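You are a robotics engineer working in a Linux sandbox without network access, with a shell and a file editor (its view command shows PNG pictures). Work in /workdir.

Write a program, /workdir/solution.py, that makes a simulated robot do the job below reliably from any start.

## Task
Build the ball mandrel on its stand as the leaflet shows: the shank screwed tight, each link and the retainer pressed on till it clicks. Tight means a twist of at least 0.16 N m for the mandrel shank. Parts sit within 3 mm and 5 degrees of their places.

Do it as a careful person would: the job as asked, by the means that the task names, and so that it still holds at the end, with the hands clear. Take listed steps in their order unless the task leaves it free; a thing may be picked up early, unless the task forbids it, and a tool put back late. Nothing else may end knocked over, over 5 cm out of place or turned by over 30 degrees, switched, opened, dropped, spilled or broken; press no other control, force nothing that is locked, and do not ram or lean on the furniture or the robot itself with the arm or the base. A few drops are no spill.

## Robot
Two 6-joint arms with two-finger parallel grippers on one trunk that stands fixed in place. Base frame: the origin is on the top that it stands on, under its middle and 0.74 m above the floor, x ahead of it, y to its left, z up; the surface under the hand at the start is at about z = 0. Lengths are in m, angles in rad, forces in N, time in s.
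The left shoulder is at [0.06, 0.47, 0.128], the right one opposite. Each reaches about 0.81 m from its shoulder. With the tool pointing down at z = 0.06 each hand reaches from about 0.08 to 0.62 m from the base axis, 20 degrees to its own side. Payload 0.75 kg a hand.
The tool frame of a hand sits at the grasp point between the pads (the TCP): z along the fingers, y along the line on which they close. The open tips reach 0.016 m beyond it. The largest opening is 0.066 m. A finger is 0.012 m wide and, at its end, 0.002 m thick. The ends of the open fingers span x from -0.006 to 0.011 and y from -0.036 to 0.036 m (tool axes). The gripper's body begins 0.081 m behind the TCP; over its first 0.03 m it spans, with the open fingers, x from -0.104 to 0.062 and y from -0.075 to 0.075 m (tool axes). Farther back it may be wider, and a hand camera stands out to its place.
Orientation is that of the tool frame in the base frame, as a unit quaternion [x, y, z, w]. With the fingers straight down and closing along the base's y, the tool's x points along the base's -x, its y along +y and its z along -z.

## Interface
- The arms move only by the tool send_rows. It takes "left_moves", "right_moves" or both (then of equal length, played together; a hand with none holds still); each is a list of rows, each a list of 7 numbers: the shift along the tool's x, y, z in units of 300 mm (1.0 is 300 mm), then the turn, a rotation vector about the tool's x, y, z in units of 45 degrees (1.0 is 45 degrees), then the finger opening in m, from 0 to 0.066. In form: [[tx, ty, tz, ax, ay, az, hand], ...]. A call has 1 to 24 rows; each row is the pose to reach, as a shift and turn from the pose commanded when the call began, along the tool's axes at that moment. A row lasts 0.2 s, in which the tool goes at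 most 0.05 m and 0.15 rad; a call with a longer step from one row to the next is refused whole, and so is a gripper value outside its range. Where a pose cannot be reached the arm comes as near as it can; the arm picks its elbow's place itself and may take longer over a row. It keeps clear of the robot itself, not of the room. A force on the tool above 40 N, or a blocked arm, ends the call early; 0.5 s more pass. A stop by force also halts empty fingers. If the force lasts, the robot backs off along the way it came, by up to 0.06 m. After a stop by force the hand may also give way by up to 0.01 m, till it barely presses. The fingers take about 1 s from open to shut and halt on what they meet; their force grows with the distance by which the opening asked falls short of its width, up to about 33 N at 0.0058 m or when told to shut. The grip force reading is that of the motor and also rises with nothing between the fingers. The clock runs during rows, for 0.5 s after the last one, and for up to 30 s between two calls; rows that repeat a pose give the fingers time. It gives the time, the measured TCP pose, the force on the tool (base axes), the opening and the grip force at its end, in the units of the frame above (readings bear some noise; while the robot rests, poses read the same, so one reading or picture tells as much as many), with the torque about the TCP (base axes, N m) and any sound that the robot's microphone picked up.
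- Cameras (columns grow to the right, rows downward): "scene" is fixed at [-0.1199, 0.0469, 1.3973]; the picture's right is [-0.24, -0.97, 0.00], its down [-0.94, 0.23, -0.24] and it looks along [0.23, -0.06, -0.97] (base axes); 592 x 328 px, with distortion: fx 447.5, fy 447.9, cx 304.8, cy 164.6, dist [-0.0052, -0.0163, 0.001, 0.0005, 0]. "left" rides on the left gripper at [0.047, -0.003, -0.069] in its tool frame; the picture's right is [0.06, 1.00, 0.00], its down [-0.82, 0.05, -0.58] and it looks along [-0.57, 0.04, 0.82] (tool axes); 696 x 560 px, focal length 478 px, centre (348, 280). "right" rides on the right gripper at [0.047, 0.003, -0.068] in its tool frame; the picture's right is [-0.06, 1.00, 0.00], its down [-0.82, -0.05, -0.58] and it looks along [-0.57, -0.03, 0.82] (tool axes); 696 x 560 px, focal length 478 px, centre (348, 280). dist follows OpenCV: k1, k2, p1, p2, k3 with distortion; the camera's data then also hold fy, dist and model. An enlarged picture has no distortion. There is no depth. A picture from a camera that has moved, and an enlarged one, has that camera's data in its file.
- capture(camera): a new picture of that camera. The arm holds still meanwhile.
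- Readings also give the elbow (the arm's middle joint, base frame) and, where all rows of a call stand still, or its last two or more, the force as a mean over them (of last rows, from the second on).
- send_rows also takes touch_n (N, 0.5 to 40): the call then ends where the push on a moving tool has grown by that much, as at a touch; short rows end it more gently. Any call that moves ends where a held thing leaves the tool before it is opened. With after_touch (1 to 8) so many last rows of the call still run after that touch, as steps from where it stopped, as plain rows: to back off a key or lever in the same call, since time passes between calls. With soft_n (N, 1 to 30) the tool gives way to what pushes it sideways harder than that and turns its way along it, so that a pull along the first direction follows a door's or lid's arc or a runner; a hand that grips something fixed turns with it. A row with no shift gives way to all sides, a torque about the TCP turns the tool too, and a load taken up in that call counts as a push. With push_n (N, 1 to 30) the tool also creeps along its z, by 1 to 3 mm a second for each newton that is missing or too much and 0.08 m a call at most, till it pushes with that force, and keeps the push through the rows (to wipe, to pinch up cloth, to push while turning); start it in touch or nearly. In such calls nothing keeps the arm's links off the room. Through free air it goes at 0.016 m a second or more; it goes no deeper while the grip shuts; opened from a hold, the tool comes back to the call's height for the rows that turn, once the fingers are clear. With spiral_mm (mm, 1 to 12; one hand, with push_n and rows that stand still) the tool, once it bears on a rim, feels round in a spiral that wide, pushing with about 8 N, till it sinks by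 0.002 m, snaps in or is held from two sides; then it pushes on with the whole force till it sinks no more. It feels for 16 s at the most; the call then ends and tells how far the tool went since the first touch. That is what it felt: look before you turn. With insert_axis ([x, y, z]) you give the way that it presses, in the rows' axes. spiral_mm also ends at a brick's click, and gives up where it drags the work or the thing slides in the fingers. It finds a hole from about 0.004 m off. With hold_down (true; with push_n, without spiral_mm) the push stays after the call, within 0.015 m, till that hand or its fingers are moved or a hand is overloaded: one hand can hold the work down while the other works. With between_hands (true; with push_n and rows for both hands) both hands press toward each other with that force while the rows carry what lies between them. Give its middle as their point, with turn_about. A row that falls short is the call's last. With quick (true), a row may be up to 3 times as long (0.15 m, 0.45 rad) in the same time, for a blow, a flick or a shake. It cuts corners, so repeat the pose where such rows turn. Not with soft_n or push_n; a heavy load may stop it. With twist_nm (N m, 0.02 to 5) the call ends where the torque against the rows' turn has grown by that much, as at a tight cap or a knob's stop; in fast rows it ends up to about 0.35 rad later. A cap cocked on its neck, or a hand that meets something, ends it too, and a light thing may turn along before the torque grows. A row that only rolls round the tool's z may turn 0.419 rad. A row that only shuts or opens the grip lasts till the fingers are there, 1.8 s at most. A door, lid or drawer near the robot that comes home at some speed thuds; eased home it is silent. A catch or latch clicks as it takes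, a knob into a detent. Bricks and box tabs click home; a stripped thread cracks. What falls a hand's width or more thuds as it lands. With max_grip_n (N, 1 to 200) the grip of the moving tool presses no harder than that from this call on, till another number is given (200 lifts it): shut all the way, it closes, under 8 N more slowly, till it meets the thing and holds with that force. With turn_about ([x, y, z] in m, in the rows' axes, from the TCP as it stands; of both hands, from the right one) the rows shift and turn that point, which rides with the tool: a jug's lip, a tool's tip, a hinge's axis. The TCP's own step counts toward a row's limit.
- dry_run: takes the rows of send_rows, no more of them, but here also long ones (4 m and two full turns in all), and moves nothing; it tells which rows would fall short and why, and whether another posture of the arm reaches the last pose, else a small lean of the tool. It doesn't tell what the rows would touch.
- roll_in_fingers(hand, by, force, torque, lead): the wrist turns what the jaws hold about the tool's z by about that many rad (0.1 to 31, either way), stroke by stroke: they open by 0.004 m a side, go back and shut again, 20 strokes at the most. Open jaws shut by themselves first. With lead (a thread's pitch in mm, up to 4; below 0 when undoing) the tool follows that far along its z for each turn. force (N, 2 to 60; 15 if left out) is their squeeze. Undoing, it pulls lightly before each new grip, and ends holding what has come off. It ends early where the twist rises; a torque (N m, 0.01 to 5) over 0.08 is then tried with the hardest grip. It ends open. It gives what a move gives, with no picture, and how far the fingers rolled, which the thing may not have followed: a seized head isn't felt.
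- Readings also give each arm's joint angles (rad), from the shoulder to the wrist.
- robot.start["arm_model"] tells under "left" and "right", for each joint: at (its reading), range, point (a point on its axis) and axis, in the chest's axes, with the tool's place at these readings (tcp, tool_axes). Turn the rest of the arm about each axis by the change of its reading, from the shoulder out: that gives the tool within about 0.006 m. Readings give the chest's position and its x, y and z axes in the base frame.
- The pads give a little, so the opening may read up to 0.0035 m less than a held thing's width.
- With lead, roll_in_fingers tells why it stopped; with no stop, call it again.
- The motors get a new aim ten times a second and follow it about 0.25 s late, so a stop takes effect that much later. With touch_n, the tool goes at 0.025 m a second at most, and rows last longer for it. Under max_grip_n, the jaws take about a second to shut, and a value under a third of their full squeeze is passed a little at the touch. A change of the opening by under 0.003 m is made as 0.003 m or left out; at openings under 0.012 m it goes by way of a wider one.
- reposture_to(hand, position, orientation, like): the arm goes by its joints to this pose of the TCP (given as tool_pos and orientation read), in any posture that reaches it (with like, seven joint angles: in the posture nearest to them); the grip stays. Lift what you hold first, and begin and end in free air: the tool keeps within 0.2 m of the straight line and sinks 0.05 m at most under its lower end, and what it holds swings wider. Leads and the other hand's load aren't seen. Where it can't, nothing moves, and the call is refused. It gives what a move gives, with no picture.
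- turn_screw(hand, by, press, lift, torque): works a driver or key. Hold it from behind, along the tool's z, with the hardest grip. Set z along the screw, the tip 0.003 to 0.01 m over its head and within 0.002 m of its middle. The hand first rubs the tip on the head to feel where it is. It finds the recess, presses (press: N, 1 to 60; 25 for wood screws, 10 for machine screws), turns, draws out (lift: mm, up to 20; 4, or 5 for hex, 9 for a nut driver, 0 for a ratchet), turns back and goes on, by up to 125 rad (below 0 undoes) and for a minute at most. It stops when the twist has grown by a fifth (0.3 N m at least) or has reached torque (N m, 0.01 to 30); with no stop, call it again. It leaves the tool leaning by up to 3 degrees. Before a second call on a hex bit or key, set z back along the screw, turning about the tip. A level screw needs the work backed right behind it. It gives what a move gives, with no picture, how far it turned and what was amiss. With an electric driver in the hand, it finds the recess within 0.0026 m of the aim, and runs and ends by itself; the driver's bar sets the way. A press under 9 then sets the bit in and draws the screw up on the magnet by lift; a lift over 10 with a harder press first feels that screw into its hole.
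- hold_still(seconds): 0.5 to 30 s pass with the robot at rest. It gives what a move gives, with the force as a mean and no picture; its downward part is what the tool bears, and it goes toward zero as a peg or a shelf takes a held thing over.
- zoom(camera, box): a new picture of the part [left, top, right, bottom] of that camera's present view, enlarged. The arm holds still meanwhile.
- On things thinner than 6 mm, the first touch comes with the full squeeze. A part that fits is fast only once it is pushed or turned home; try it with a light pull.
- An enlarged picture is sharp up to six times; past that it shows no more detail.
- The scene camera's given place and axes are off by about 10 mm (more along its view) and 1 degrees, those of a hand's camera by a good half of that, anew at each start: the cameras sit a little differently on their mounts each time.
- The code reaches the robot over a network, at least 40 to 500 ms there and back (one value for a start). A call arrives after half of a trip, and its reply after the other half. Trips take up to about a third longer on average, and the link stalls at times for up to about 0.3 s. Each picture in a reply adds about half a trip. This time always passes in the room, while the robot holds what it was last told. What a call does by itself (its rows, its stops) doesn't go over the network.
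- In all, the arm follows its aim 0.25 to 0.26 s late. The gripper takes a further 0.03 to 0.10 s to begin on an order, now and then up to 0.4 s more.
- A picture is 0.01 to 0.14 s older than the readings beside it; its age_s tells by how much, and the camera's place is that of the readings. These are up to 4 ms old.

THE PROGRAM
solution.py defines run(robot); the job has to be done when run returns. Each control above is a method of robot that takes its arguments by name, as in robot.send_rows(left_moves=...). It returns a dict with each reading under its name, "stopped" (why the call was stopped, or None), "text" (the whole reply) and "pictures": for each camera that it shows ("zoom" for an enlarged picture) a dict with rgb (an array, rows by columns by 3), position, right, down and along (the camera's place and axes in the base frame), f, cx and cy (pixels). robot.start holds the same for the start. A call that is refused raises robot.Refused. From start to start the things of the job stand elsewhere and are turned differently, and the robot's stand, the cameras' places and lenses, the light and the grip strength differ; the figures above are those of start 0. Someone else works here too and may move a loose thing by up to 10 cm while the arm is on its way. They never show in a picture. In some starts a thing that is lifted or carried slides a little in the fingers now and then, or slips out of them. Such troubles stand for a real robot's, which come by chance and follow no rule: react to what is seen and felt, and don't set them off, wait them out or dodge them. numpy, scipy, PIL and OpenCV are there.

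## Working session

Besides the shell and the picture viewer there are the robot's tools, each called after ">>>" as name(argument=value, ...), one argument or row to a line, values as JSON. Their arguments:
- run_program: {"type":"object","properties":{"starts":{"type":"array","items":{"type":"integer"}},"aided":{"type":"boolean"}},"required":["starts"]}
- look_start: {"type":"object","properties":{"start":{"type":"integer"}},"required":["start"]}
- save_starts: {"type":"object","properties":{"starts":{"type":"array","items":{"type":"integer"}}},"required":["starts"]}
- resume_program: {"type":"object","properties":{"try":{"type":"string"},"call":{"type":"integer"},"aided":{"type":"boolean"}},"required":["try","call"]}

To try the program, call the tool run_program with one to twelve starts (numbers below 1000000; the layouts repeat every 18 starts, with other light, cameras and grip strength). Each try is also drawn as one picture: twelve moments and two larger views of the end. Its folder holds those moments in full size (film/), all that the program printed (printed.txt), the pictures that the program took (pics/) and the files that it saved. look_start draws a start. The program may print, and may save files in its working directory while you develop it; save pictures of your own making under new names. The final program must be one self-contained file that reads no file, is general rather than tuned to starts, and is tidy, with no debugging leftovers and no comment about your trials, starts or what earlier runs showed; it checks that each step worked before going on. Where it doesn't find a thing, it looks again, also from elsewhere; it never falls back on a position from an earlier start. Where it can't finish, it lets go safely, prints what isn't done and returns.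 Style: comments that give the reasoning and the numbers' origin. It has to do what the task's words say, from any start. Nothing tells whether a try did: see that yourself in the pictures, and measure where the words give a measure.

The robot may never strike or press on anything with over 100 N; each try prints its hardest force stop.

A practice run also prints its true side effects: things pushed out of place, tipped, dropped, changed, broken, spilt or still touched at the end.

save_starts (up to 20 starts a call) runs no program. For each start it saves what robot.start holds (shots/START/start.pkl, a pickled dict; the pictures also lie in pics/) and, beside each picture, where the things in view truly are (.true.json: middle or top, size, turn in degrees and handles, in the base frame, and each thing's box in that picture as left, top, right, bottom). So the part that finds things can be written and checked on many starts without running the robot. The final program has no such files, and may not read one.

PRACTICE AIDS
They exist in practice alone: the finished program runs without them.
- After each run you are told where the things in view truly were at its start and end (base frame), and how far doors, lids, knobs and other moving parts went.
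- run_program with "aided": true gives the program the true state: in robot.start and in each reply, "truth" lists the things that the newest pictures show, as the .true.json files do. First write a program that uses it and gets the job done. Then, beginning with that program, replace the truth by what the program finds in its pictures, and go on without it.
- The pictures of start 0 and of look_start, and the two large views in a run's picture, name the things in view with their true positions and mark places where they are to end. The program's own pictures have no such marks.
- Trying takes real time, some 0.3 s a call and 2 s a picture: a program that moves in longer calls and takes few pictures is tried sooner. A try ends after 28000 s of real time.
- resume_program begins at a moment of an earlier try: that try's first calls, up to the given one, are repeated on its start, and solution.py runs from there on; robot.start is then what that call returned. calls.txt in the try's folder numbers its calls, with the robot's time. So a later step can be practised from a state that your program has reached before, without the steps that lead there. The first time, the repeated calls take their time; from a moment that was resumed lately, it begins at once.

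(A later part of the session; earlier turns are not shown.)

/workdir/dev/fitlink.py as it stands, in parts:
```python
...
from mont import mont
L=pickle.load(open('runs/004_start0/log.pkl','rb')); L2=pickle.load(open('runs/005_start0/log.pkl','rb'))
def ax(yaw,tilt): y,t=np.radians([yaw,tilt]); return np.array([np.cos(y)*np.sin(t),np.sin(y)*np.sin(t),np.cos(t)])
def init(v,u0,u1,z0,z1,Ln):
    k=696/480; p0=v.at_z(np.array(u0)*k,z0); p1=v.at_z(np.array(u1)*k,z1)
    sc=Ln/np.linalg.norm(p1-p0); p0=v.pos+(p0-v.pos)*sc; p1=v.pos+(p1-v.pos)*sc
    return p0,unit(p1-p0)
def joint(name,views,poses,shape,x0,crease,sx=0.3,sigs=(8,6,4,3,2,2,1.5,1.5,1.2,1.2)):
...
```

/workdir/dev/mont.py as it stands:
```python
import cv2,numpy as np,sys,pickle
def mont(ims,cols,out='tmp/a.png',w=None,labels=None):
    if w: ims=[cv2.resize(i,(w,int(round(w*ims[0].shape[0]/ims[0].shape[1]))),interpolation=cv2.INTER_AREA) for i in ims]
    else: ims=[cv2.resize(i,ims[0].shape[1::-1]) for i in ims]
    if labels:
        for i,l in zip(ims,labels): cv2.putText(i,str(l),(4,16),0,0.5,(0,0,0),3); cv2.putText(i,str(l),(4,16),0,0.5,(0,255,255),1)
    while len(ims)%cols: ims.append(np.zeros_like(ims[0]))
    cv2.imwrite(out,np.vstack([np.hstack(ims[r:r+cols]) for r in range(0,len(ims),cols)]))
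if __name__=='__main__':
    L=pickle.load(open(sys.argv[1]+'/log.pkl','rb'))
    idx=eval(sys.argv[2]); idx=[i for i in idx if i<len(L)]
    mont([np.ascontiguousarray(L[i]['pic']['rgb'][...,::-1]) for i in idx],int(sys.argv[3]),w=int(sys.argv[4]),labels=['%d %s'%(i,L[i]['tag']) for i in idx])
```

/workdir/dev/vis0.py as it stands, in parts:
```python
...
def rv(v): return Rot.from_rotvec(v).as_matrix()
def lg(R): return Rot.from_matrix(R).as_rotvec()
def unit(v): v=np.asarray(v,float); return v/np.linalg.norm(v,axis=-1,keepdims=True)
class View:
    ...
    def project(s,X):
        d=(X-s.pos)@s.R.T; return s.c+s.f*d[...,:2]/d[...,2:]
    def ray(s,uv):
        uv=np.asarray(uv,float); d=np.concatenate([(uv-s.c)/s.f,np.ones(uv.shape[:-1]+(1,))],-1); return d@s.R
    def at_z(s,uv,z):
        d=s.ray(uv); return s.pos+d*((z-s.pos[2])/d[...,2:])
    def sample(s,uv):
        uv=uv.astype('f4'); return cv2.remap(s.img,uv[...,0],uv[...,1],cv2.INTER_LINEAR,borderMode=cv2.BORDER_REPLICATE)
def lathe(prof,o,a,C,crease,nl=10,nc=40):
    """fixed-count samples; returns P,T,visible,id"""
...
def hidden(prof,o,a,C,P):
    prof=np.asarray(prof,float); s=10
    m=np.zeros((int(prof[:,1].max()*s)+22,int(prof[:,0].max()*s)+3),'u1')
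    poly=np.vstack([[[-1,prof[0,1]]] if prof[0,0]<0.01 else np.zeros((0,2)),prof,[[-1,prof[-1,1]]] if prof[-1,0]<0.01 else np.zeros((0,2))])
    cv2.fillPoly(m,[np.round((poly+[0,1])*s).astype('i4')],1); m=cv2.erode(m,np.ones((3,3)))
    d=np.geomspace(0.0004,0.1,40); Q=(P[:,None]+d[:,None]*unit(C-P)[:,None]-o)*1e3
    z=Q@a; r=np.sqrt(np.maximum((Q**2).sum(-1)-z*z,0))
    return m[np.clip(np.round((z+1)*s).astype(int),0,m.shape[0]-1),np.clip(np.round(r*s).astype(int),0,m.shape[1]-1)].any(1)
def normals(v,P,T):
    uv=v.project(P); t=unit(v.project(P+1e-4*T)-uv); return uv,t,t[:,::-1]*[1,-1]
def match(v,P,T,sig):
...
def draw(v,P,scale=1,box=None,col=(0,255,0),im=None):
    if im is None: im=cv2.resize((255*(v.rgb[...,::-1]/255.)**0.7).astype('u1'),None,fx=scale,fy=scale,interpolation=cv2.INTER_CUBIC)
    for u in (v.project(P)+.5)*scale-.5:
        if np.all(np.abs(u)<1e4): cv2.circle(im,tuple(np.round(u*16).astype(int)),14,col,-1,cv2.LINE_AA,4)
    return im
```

View /workdir/tmp/a.png

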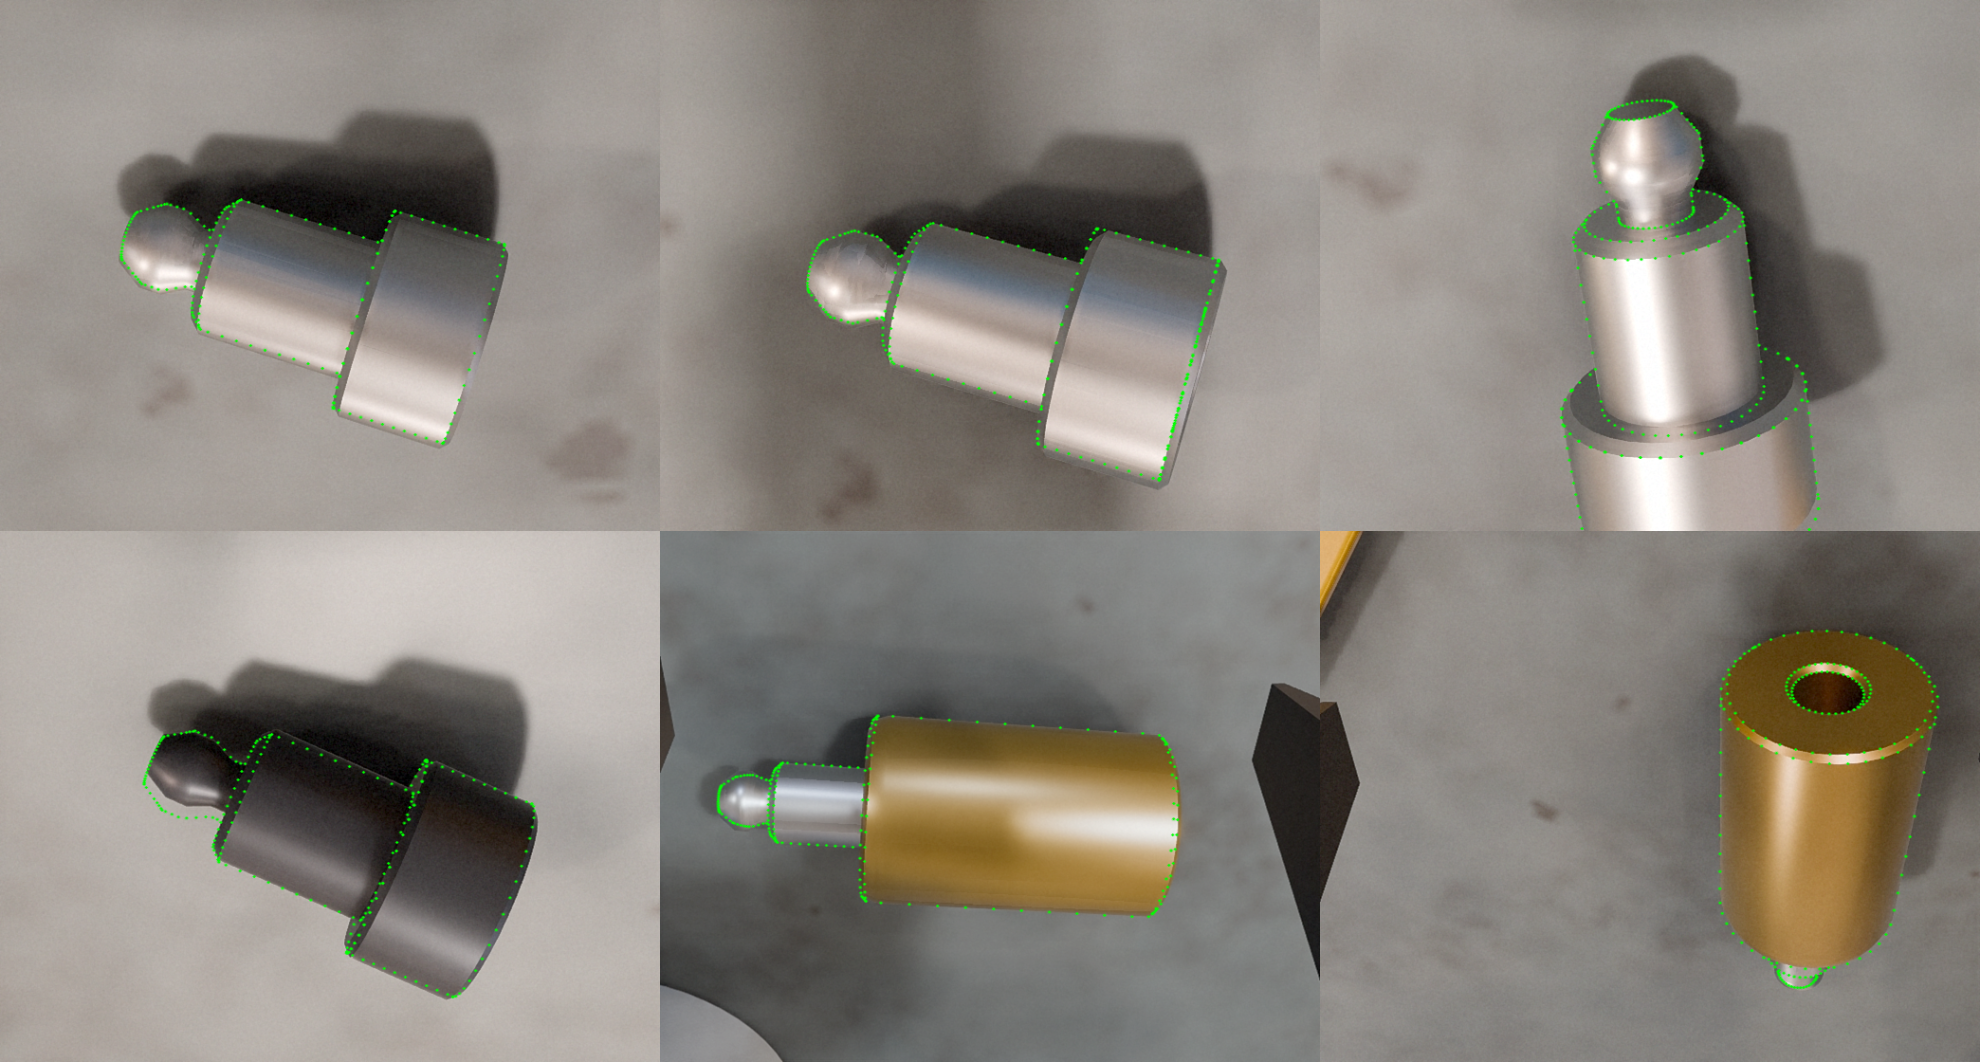

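```bash
cd /workdir; cat > dev/fit2.py <<'EOF'
from fitlink import *
cr=[1,1,1,2,1,1,2,1,1,1,0,0,0,1,0]
def link(x): return [(x[0],x[1]),(x[2],0),(11.1,0),(12,.9),(12,x[3]-.9),(11.1,x[3]),(x[4],x[3]),(x[4],x[5]-1.2),(x[4]-1.2,x[5]),(x[6],x[5]),(x[6],x[7]),(x[8],x[9]),(x[8],x[10]),(x[11],x[12]),(0,x[12])]
vs=[View(L[i]['pic']) for i in (1,3,5,7)]
sg=(5,4,3,2,2,1.5,1.5,1.2,1.2)
ps=[(np.array(o),unit(a)) for o,a in (([0.4022,-0.1016,0.013],[-0.2551,-0.9377,-0.2358]),([0.4027,-0.0985,0.0136],[-0.2641,-0.9415,-0.2095]),([0.3972,-0.0975,0.0194],[-0.2695,-0.9358,-0.2274]),([0.3997,0.0072,0.0135],[-0.3699,-0.9038,-0.2152]))]
ims=joint('steel',vs[:3],ps[:3],link,[5.5,1.2,6.7,14,8,32.3,3.3,34,5,36.8,38.6,3,42.3],cr,0.3,sg)[1:]
ims+=joint('black',[vs[3],View(L2[14]['pic'])],[ps[3],init(View(L2[14]['pic']),(283,125),(205,262),.012,.003,.042)],link,[5.5,1.2,6.7,14,8,32.3,2.9,34,4.3,36.8,38.6,2.6,42.3],cr,0.3,(8,6)+sg)
def ring(x): return [(x[0],1),(x[0]+1,0),(x[1],0),(x[2],x[3]),(18.5,x[4]/2),(x[2],x[4]-x[3]),(x[1],x[4]),(x[0]+x[5],x[4]),(x[0],x[4]-x[5])]
def up(v,u,z,d): 
    p=v.pos+unit(v.ray(np.array(u)*696/480))*d; return p-[0,0,z],np.array([0,0,1.])
vs=[View(L[19]['pic']),View(L2[16]['pic'])]
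t=vs[1].rgb
ims+=joint('ring',vs[:1],[up(vs[0],(231,148),.017,.142)],ring,[8.3,16.5,18,4,17,1],[1,1,1,0,0,0,1,1,1],0.3,(12,8,6)+sg)
def ret(x): return [(0,0),(11.2,0),(12,.8),(12,x[0]),(x[1],x[2]),(x[3],x[4]),(0,18)]
vs=[View(L2[10]['pic'])]
ims+=joint('ret',vs,[up(vs[0],(365,165),.018,.142)],ret,[13,10.8,16,6,17.5],[0,1,0,2,1,0,0],0.3,(12,8,6)+sg)
mont(ims,3,w=660)
EOF
python3 dev/fit2.py; python3 - <<'EOF'
import pickle,cv2,numpy as np
L2=pickle.load(open('runs/005_start0/log.pkl','rb'))
a=cv2.imread('runs/003_start2/pics/003_zoom.png')[::-1,::-1]; b=cv2.imread('runs/003_start2/pics/004_zoom.png')[::-1,::-1]
ims=[L2[4]['pic']['rgb'][...,::-1],L2[16]['pic']['rgb'][...,::-1],cv2.resize(a[190:430,60:360],(700,560),interpolation=cv2.INTER_CUBIC)]
cv2.imwrite('tmp/b.png',np.hstack(ims))
EOF
```

```text
steel [[5.5, 1.2], [6.7, 0.0], [11.1, 0.0], [12.0, 0.9], [12.0, 13.08], [11.1, 13.98], [7.98, 13.98], [7.98, 31.12], [6.78, 32.32], [3.63, 32.32], [3.63, 34.31], [4.97, 36.83], [4.97, 39.29], [2.99, 42.42], [0.0, 42.42]] mad 0.4272351127558648
[ 0.4017 -0.1019  0.0139] [-0.2705 -0.9393 -0.2112]
[ 0.4024 -0.0987  0.0158] [-0.2658 -0.9404 -0.212 ]
[ 0.3975 -0.0966  0.018 ] [-0.2707 -0.9404 -0.2058]
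black [[5.71, 1.83], [6.26, 0.0], [11.1, 0.0], [12.0, 0.9], [12.0, 12.82], [11.1, 13.72], [7.96, 13.72], [7.96, 30.7], [6.76, 31.9], [2.88, 31.9], [2.88, 33.98], [3.95, 36.5], [3.95, 38.98], [2.35, 41.97], [0.0, 41.97]] mad 0.28470001264413636
[0.3984 0.0067 0.0159] [-0.401  -0.8912 -0.2122]
[0.3918 0.0118 0.0157] [-0.311  -0.9341 -0.1756]
ring [[8.08, 1.0], [9.08, 0.0], [16.54, 0.0], [17.94, 4.05], [18.5, 8.39], [17.94, 12.73], [16.54, 16.78], [9.06, 16.78], [8.08, 15.8]] mad 0.12092374330446254
[ 0.2449  0.224  -0.0012] [0.0723 0.0146 0.9973]
ret [[0.0, 0.0], [11.2, 0.0], [12.0, 0.8], [12.0, 12.52], [10.52, 16.05], [6.0, 17.5], [0.0, 18.0]] mad 0.2069234536532945
[ 0.1218 -0.3377  0.0031] [0.0551 0.0105 0.9984]
```

View /workdir/tmp/a.png

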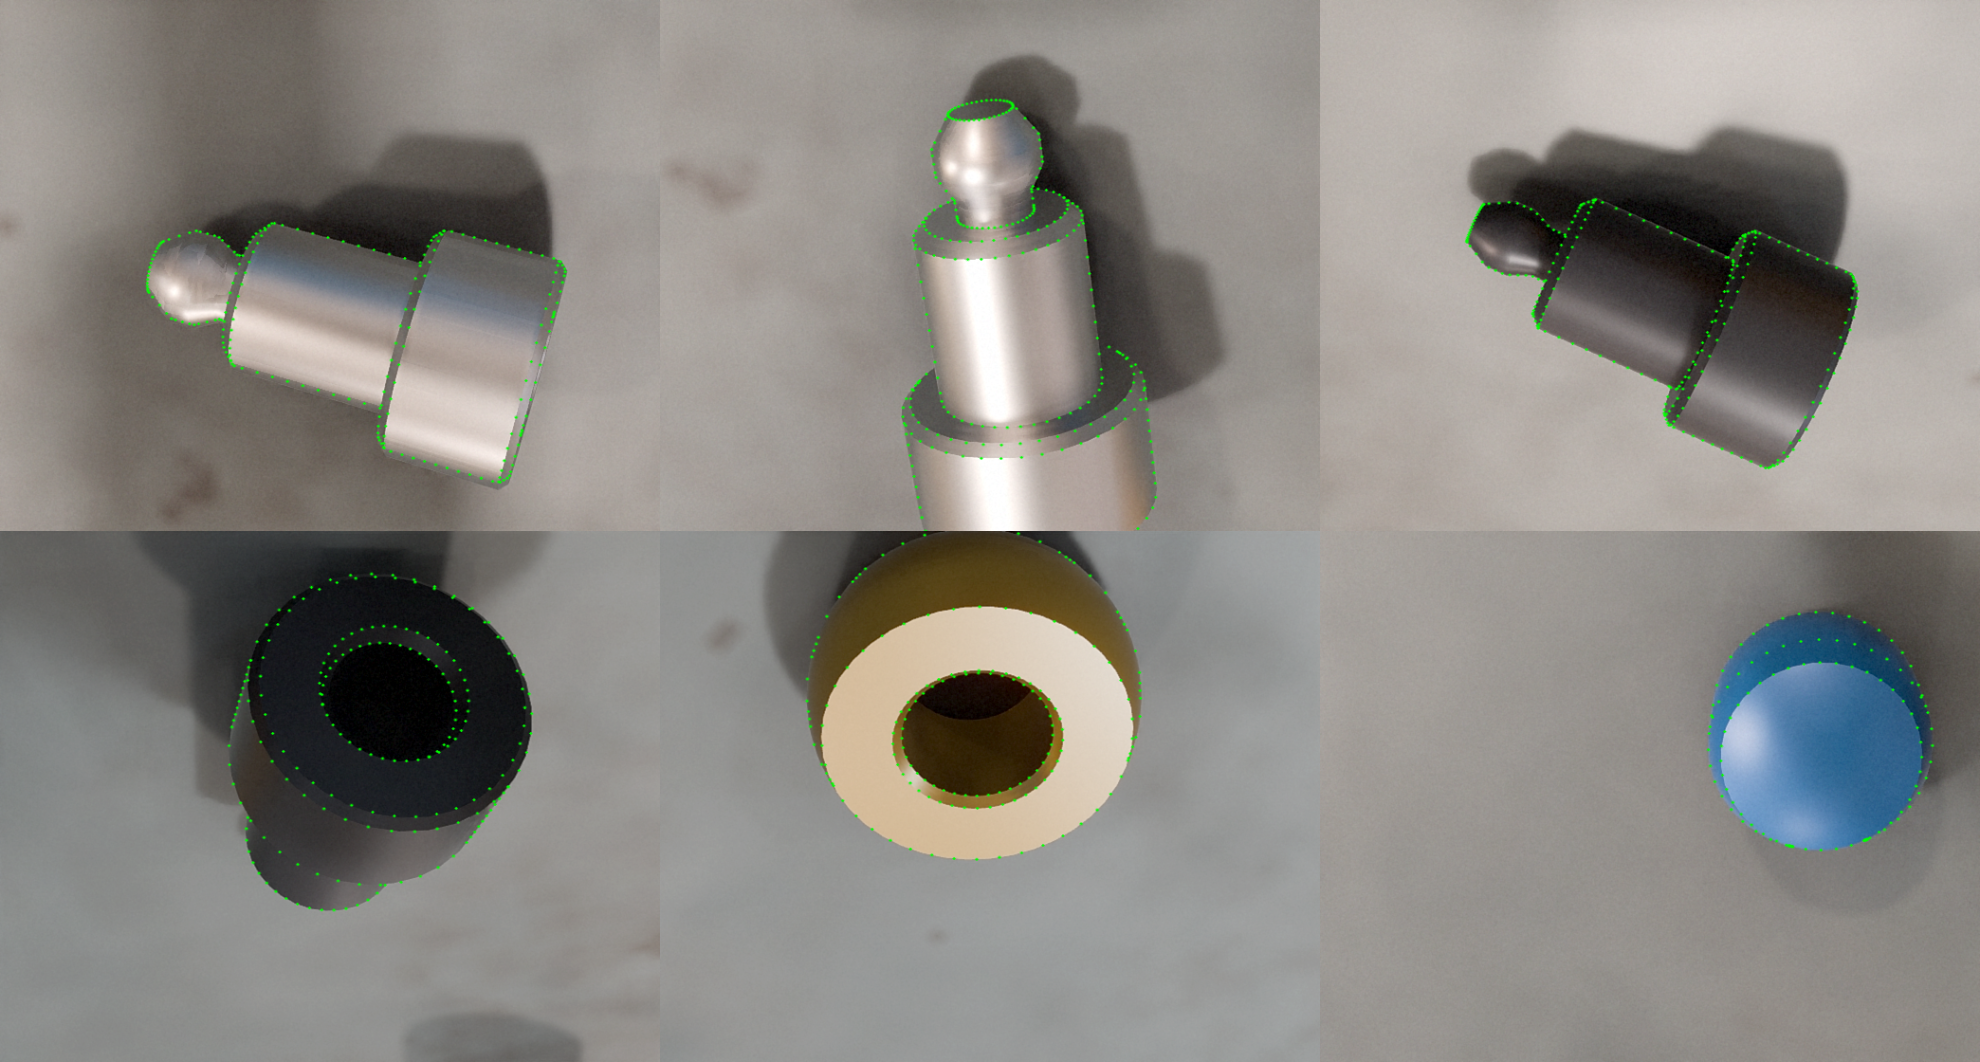

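View /workdir/tmp/b.png

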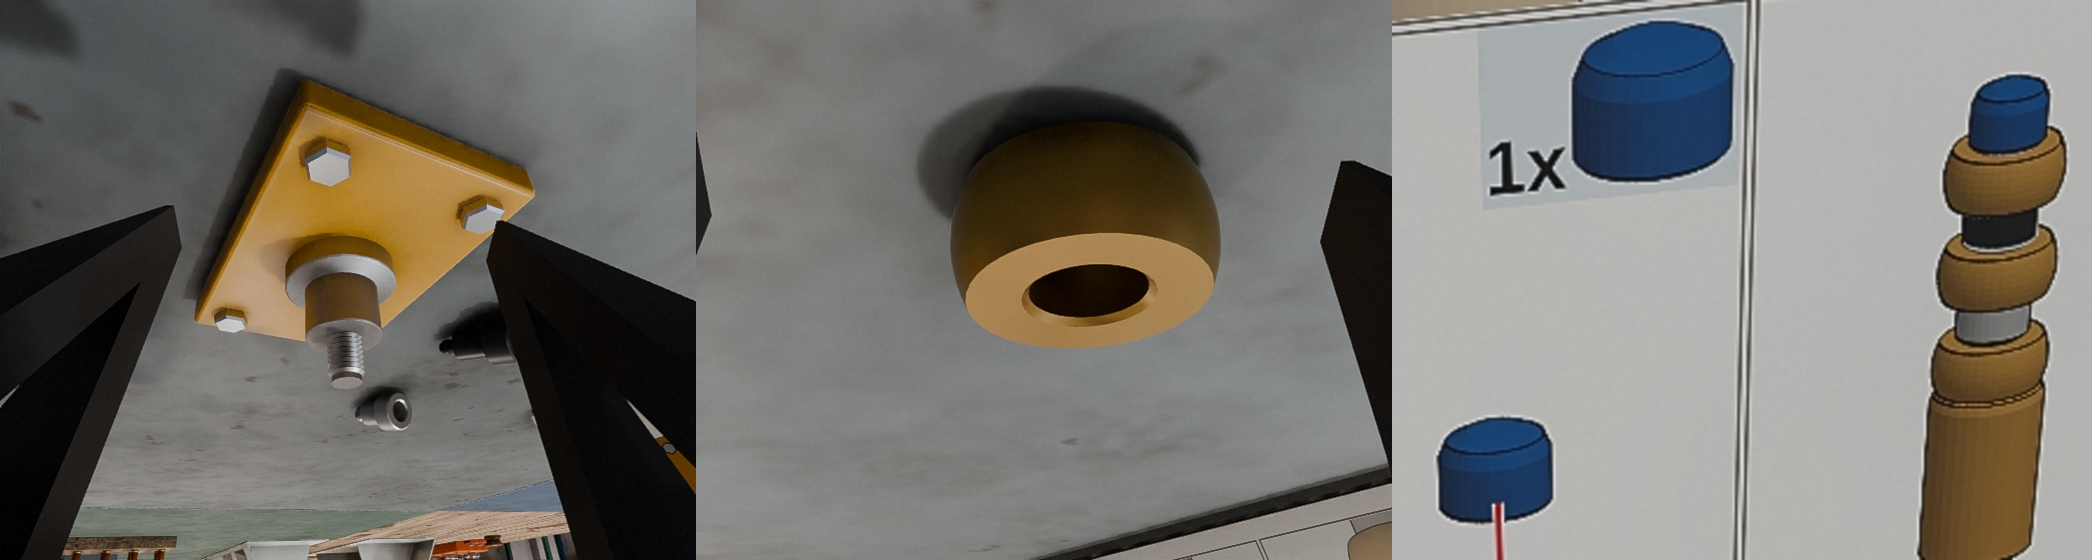

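```bash
cd /workdir; cat > dev/fitstand.py <<'EOF'
from vis0 import *
from mont import mont
L=pickle.load(open('runs/004_start0/log.pkl','rb')); L2=pickle.load(open('runs/005_start0/log.pkl','rb'))
def poly(V,n):
    t=(np.arange(n)+.5)/n; A=V; B=np.roll(V,-1,0)
    return (A[:,None]+t[:,None]*(B-A)[:,None]).reshape(-1,3),np.repeat(unit(B-A),n,0)
def prof(x): return [(0,10),(x[6],10),(x[6],x[7]),(x[8],x[7]),(x[8],x[9]),(x[10],x[9]),(x[10],x[11]-x[13]),(x[12],x[11]),(0,x[11])]
def model(x,o,R,C):
    c=R.T@(C-o); P=[];T=[];V=[]
    for z,top in ((9.5,1),(0,0)):
        p,t=poly(np.array([[-x[0],-60,z],[x[0],-60,z],[x[0],60,z],[-x[0],60,z]])*1e-3,16)
        fr=((c-p)*np.cross(t,[0,0,1])).sum(1)>0
        P.append(p);T.append(t);V.append(~fr if top else fr)
    for sx in (-1,1):
        for sy in (-1,1):
            a=np.arange(6)*np.pi/3+x[5]*0.05
            p,t=poly(np.c_[sx*x[1]+x[3]*np.cos(a),sy*x[2]+x[3]*np.sin(a),np.full(6,x[4])]*1e-3,3); P.append(p);T.append(t);V.append(np.ones(len(p),bool))
    p,t,v,i=lathe(prof(x),np.zeros(3),np.array([0,0,1.]),c,[0,2,1,2,1,1,1,1,0]); P.append(p);T.append(t);V.append(v&(i!=105)&(i!=6)&(i!=5))
    return np.vstack(P)@R.T+o,np.vstack(T)@R.T,np.concatenate(V)
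k=696/480
pts={(0,8):[(175,82),(304,190),(243,237),(120,152)],(0,9):[(155,103),(291,180),(231,207),(104,154)],(1,3):[(208,102),(303,147),(223,261),(144,236)],(1,4):[(226,113),(332,149),None,(158,222)],(1,6):[(182,141),(271,136),(267,248),(198,252)],(1,7):[(247,121),(288,192),(171,258),(124,197)],(1,8):[(260,129),(292,174),(200,214),(156,180)]}
x=np.array([40,28,48,7,15,0,20,18,13,40,6,58,5,1.5]); x0=x.copy(); n=len(x)
views=[];poses=[]
for (r,i),u in pts.items():
    v=View((L,L2)[r][i]['pic']); u=np.array([a for a in u if a])*k; W=v.at_z(u,0.015); cen=np.array([0.286,0.049,0])
    X=np.c_[np.sign(W[:,:2]-cen[:2])*[.028,.048],np.full(len(W),.015)]
    f=lambda y:np.r_[(v.project(X@rv(y[3:]).T+y[:3])-u).ravel(),y[3:]*10]
    y=least_squares(f,np.r_[cen,0,0,0]).x; views.append(v); poses.append((y[:3],rv(y[3:])))
for it,sig in enumerate((6,5,4,3,3,2,2,1.5,1.2,1,1)):
    M=[]
    for v,(o,R) in zip(views,poses):
        P,T,V=model(x,o,R,v.pos); V&=~hidden(prof(x),o,R[:,2],v.pos,P); M.append((V,)+match(v,P[V],T[V],sig))
    up=lambda ps,d:(ps[0]+d[:3]*1e-3,rv(d[3:]*.02)@ps[1])
    def res(y):
        out=[(y[:n]-x0)*.3]
        for j,(v,(V,q,nn,w)) in enumerate(zip(views,M)):
            P=model(y[:n],*up(poses[j],y[n+6*j:n+6*j+6]),v.pos)[0][V]; out.append(((v.project(P)-q)*nn).sum(1)*w)
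        return np.concatenate(out)
    r=least_squares(res,np.r_[x,np.zeros(6*len(views))],loss='cauchy',f_scale=sig/2,max_nfev=6)
    x=r.x[:n]; poses=[up(poses[j],r.x[n+6*j:n+6*j+6]) for j in range(len(views))]
print(np.round(x,2),np.median(abs(r.fun)))
ims=[]
for v,(o,R) in zip(views,poses):
    P,T,V=model(x,o,R,v.pos); V&=~hidden(prof(x),o,R[:,2],v.pos,P); c=v.project(o+[0,0,.025]).astype(int)*2
    ims.append(draw(v,P[V],2)[max(0,c[1]-300):max(0,c[1]-300)+600,c[0]-330:c[0]+330]); print(o,np.degrees(lg(R)))
mont(ims[:6],3)
EOF
python3 dev/fitstand.py
```

```text
[40.08 27.1  47.16  7.14 14.03  0.14 19.81 17.76 12.88 38.15  4.81 54.41  4.94  1.62] 0.2851201689032896
[0.2892 0.0245 0.0031] [-0.1149  3.2894 -1.1394]
[0.2951 0.0182 0.0009] [-0.2764  2.385  -1.8529]
[ 0.2881  0.0308 -0.0041] [-0.2029  4.6853  5.4266]
[ 0.2963  0.0332 -0.0046] [-0.444   5.0046  6.0205]
[ 0.283   0.0271 -0.0022] [-0.3546  4.6222  5.086 ]
[ 0.2848  0.0317 -0.0021] [0.1283 4.4406 3.9789]
[ 0.2891  0.0421 -0.0128] [0.1967 4.6809 5.3593]
```

View /workdir/tmp/a.png

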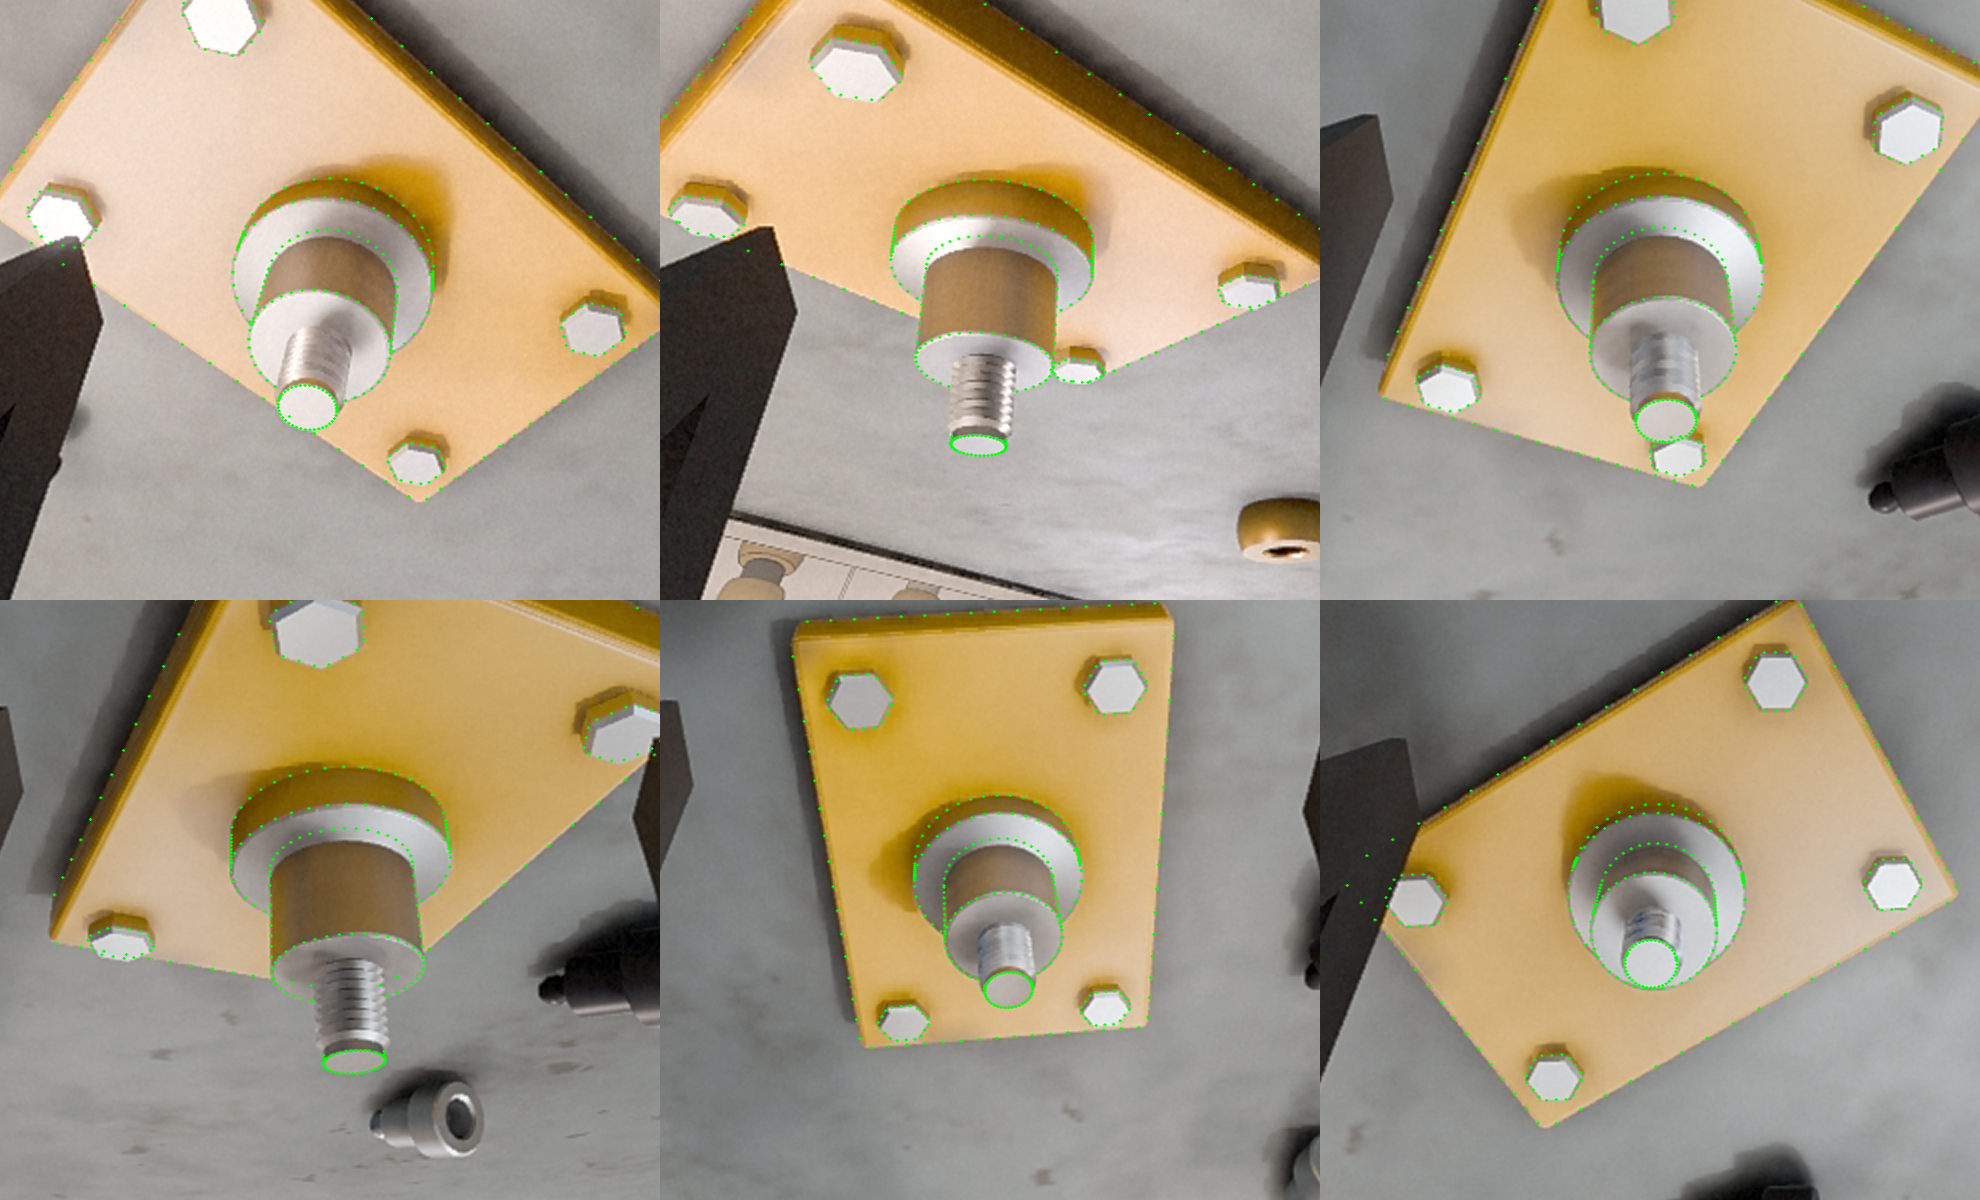

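```bash
cd /workdir; cat > dev/fitfing.py <<'EOF'
from vis0 import *
from mont import mont
L=pickle.load(open('runs/004_start0/log.pkl','rb'))
# nominal mounts
for h in ('left','right'):
    A=[];B=[]
    for i in range(18):
        d=pickle.load(open(f'shots/{i}/start.pkl','rb')); v=View(d['pictures'][h]); R=Rot.from_quat(d[h+'_orientation']).as_matrix()
        A.append(R.T@(v.pos-d[h+'_tool_pos'])); B.append(v.R@R)
    print(h,np.mean(A,0),np.std(A,0),'\n',np.mean(B,0),np.std(B,0).max(),v.f)
    globals()[h]=(np.mean(A,0),np.mean(B,0))
def tview(p,h,d=np.zeros(6)):
    v=View(p); return setm(v,h,d)
def setm(v,h,d):
    t,R=globals()[h]; U,_,V=np.linalg.svd(R); v.pos=t+d[:3]*1e-3; v.R=U@V@rv(np.radians(d[3:])).T; return v
def model(x,w):
    K=x.reshape(5,3)*1e-3; P=[];T=[]
    for s in (-1,1):
        Q=(K+[0,w/2,0])*[1,s,1]
        for k,n in enumerate((14,2,8,16)):
            t=(np.arange(n)+.5)/n; P.append(Q[k]+t[:,None]*(Q[k+1]-Q[k])); T.append(np.tile(unit(Q[k+1]-Q[k]),(n,1)))
    return np.vstack(P),np.vstack(T)
x=np.array([[17,10,-10],[8,1.5,16],[8,0,16],[-3,0,16],[-14,2,-18]],float).ravel(); x0=x.copy()
obs=[(tview(L[i]['pic'],'right'),L[i]['w']) for i in (11,13,14,15,16)]
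print([o[1] for o in obs])
K=x.reshape(5,3)*1e-3
def f(d):
    o=[]
    for j,u in ((0,[(182,231),(194,272),(531,215),(522,262)]),(3,[(291,227),(296,269),(418,220),(416,264)])):
        v,w=obs[j]; setm(v,'right',d); o.append((v.project(np.array([(K[k]+[0,w/2,0])*[1,s,1] for s in (-1,1) for k in (2,3)]))-u).ravel())
    return np.r_[np.concatenate(o),d[:3]*.2,d[3:]*2]
d=least_squares(f,np.zeros(6)).x; print(d)
for it,sig in enumerate((15,12,8,5,3,2,1.5,1,1)):
    M=[match(setm(v,'right',d),*model(x,w),sig) for v,w in obs]
    def res(y):
        out=[(y[:15]-x0)*.1,y[15:18]*.01,y[18:]*.5]
        for (v,w),(q,nn,ww) in zip(obs,M): out.append(((setm(v,'right',y[15:]).project(model(y[:15],w)[0])-q)*nn).sum(1)*ww)
        return np.concatenate(out)
    r=least_squares(res,np.r_[x,d],loss='cauchy',f_scale=sig/2,max_nfev=20); x=r.x[:15]; d=r.x[15:]
print(x.reshape(5,3).round(2),d,np.median(abs(r.fun)))
ims=[draw(setm(obs[j][0],'right',d),model(x,obs[j][1])[0]) for j in (0,3)]
D={'left':[],'right':[]}
for i in range(18):
    s=pickle.load(open(f'shots/{i}/start.pkl','rb'))
    for h in D:
        v=tview(s['pictures'][h],h); w=s[h+'_gripper_width']; P,T=model(x,w)
        g=np.log(v.rgb.mean(2)+20).astype('f4')[...,None]; v0=v.img; v.img=g
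        best=(-9,None)
        for dz in range(-12,13,2):
          for dx in range(-12,13,1):
            for dy in range(-12,13,1):
                dd=np.r_[np.array([dx,dy,dz]),0,0,0.]
                if (dx+dy)%2: continue
                v.pos=globals()[h][0]+dd[:3]*1e-3; uv,t,n=normals(v,P,T); n[40:]*=-1
                a=v.sample(np.stack([uv+5*n,uv-5*n])); sc=np.clip(a[0]-a[1],-.6,.6).mean()
                if sc>best[0]: best=(sc,dd)
        dd=best[1]; v.img=v0
        for sig in (6,4,3,2,1.5,1):
            q,nn,ww=match(setm(v,h,dd),P,T,sig)
            r=least_squares(lambda y:np.r_[((setm(v,h,y).project(P)-q)*nn).sum(1)*ww,y[3:]*.2],dd,loss='cauchy',f_scale=sig/2); dd=r.x
        D[h].append(dd); print(i,h,w,dd.round(2),np.median(abs(r.fun)).round(2),round(best[0],2))
        if i in (3,7): ims.append(draw(setm(v,h,dd),P))
for h in D: print(h,np.median(D[h],0),np.mean(D[h],0),np.std(D[h],0))
mont(ims,3,w=600)
EOF
python3 dev/fitfing.py
```

```text
left [ 0.0471 -0.0029 -0.0682] [0.0006 0.0007 0.0006] 
 [[ 0.0604  0.9982 -0.0004]
 [-0.8169  0.0492 -0.5746]
 [-0.5736  0.035   0.8184]] 0.0013333063876419442 478.2
right [ 0.0471  0.0033 -0.0684] [0.0015 0.0011 0.0004] 
 [[-0.0607  0.9982  0.0001]
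 [-0.8169 -0.0496 -0.5747]
 [-0.5736 -0.0349  0.8184]] 0.0014471272120290804 478.2
[0.066, 0.05, 0.037, 0.024, 0.012]
[ 5.0727 -1.6667  4.8029  0.4292 -0.9207 -0.5156]
[[ 13.11  12.05  -9.34]
 [  8.02   1.52  15.9 ]
 [  8.19  -0.03  15.69]
 [ -1.66  -0.08  15.62]
 [ -6.59   3.78 -26.46]] [ 4.3114 -1.0525  3.7383  0.6421 -0.0211 -0.3456] 0.025032194662689813
0 left 0.066 [ 5.6   1.15 -4.05 -0.73  0.3   0.11] 0.04 0.45
0 right 0.066 [ 3.64 -0.05  3.38  1.15  0.43 -0.09] 0.05 0.44
1 left 0.0659 [-5.48  5.16 -1.84 -0.15  0.77 -0.37] 0.05 0.39
1 right 0.0659 [-1.89  2.41 -2.38 -0.02  1.   -0.73] 0.05 0.38
2 left 0.066 [-1.3  -5.79 -0.77  0.09  0.97  0.45] 0.07 0.41
2 right 0.066 [-2.96 -3.31  2.54  0.05  0.85 -0.1 ] 0.03 0.42
3 left 0.0661 [-8.85 -8.4  -0.9  -1.65  0.17 -0.56] 0.11 0.41
3 right 0.0661 [1.84 3.4  2.54 0.08 0.17 0.15] 0.05 0.43
4 left 0.0659 [-6.5  -0.27  8.55  0.64  0.64  0.04] 0.07 0.34
4 right 0.0659 [-5.37  3.7   8.15  0.93 -0.02  0.64] 0.13 0.35
5 left 0.066 [  6.11  -0.45 -12.52   0.19   0.41  -0.  ] 0.07 0.45
5 right 0.066 [-0.91  5.93  3.8  -0.23  0.55 -0.32] 0.05 0.42
6 left 0.0661 [-3.76 -1.05 -5.71  0.04  0.3  -0.12] 0.04 0.42
6 right 0.0661 [ 0.6  -2.48 -0.48 -0.32  0.37  0.58] 0.06 0.42
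7 left 0.0659 [ 9.19  3.51 -7.11  0.07  0.85  0.29] 0.07 0.46
7 right 0.0659 [-2.73  2.44 -5.99 -0.06  0.55 -0.42] 0.03 0.44
8 left 0.066 [-5.63  1.26  5.96  0.37  0.06  0.04] 0.1 0.41
8 right 0.066 [-11.05  16.28  12.7    8.08   2.71   4.4 ] 0.1 0.37
9 left 0.0659 [  4.11   0.51 -11.19  -0.1    0.99  -0.21] 0.04 0.43
9 right 0.0659 [-5.12 -5.5  11.6  -1.23  1.4  -1.23] 0.03 0.33
10 left 0.066 [ 3.17 -0.12 -2.73 -0.66  0.64 -0.  ] 0.06 0.43
10 right 0.066 [-5.24  5.9  -0.86  0.45  0.11  0.  ] 0.06 0.42
11 left 0.066 [ 4.83  2.31  0.31 -0.5   0.57 -0.32] 0.06 0.42
11 right 0.066 [-7.83 -0.11 -2.71  0.06  0.48 -0.21] 0.1 0.39
12 left 0.0659 [ 1.92  0.74 -1.41 -0.14  0.65 -0.05] 0.05 0.43
12 right 0.0659 [-3.43  0.15  4.77  0.12 -0.43  0.32] 0.06 0.44
13 left 0.0659 [-2.73 -2.22  2.21 -0.23 -0.23  0.05] 0.09 0.43
13 right 0.0659 [-5.86  0.27 -5.46  0.12  0.56 -0.11] 0.07 0.41
14 left 0.066 [ 4.44  0.1  -6.45 -0.21  0.47 -0.14] 0.05 0.35
14 right 0.066 [-5.1  -3.44  7.5   0.36 -0.1   0.73] 0.04 0.34
15 left 0.0659 [ 2.82 -1.52  0.7   0.01  0.45 -0.15] 0.05 0.44
15 right 0.0659 [-2.31 -3.62  4.35  0.69  0.34 -0.15] 0.06 0.42
16 left 0.066 [ 1.87  0.65 -7.03 -0.34  0.26  0.76] 0.04 0.43
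16 right 0.066 [-5.46 17.31 -0.24  6.88  2.09  4.32] 0.18 0.41
17 left 0.0659 [-3.49 -1.45  6.25  0.07  1.2   0.13] 0.05 0.39
17 right 0.0659 [ 1.19 -1.15 -5.54 -0.08  0.45 -0.12] 0.03 0.41
left [ 1.8932 -0.009  -1.622  -0.1187  0.5197 -0.0041] [ 0.3507 -0.3266 -2.0962 -0.1805  0.5267 -0.0032] [5.021  2.9937 5.5816 0.4849 0.3484 0.2941]
right [-3.1913  0.2122  2.5442  0.0991  0.4651 -0.0959] [-3.222   2.119   2.0934  0.9453  0.639   0.4253] [3.5394 6.0757 5.4284 2.3705 0.7479 1.4634]
```

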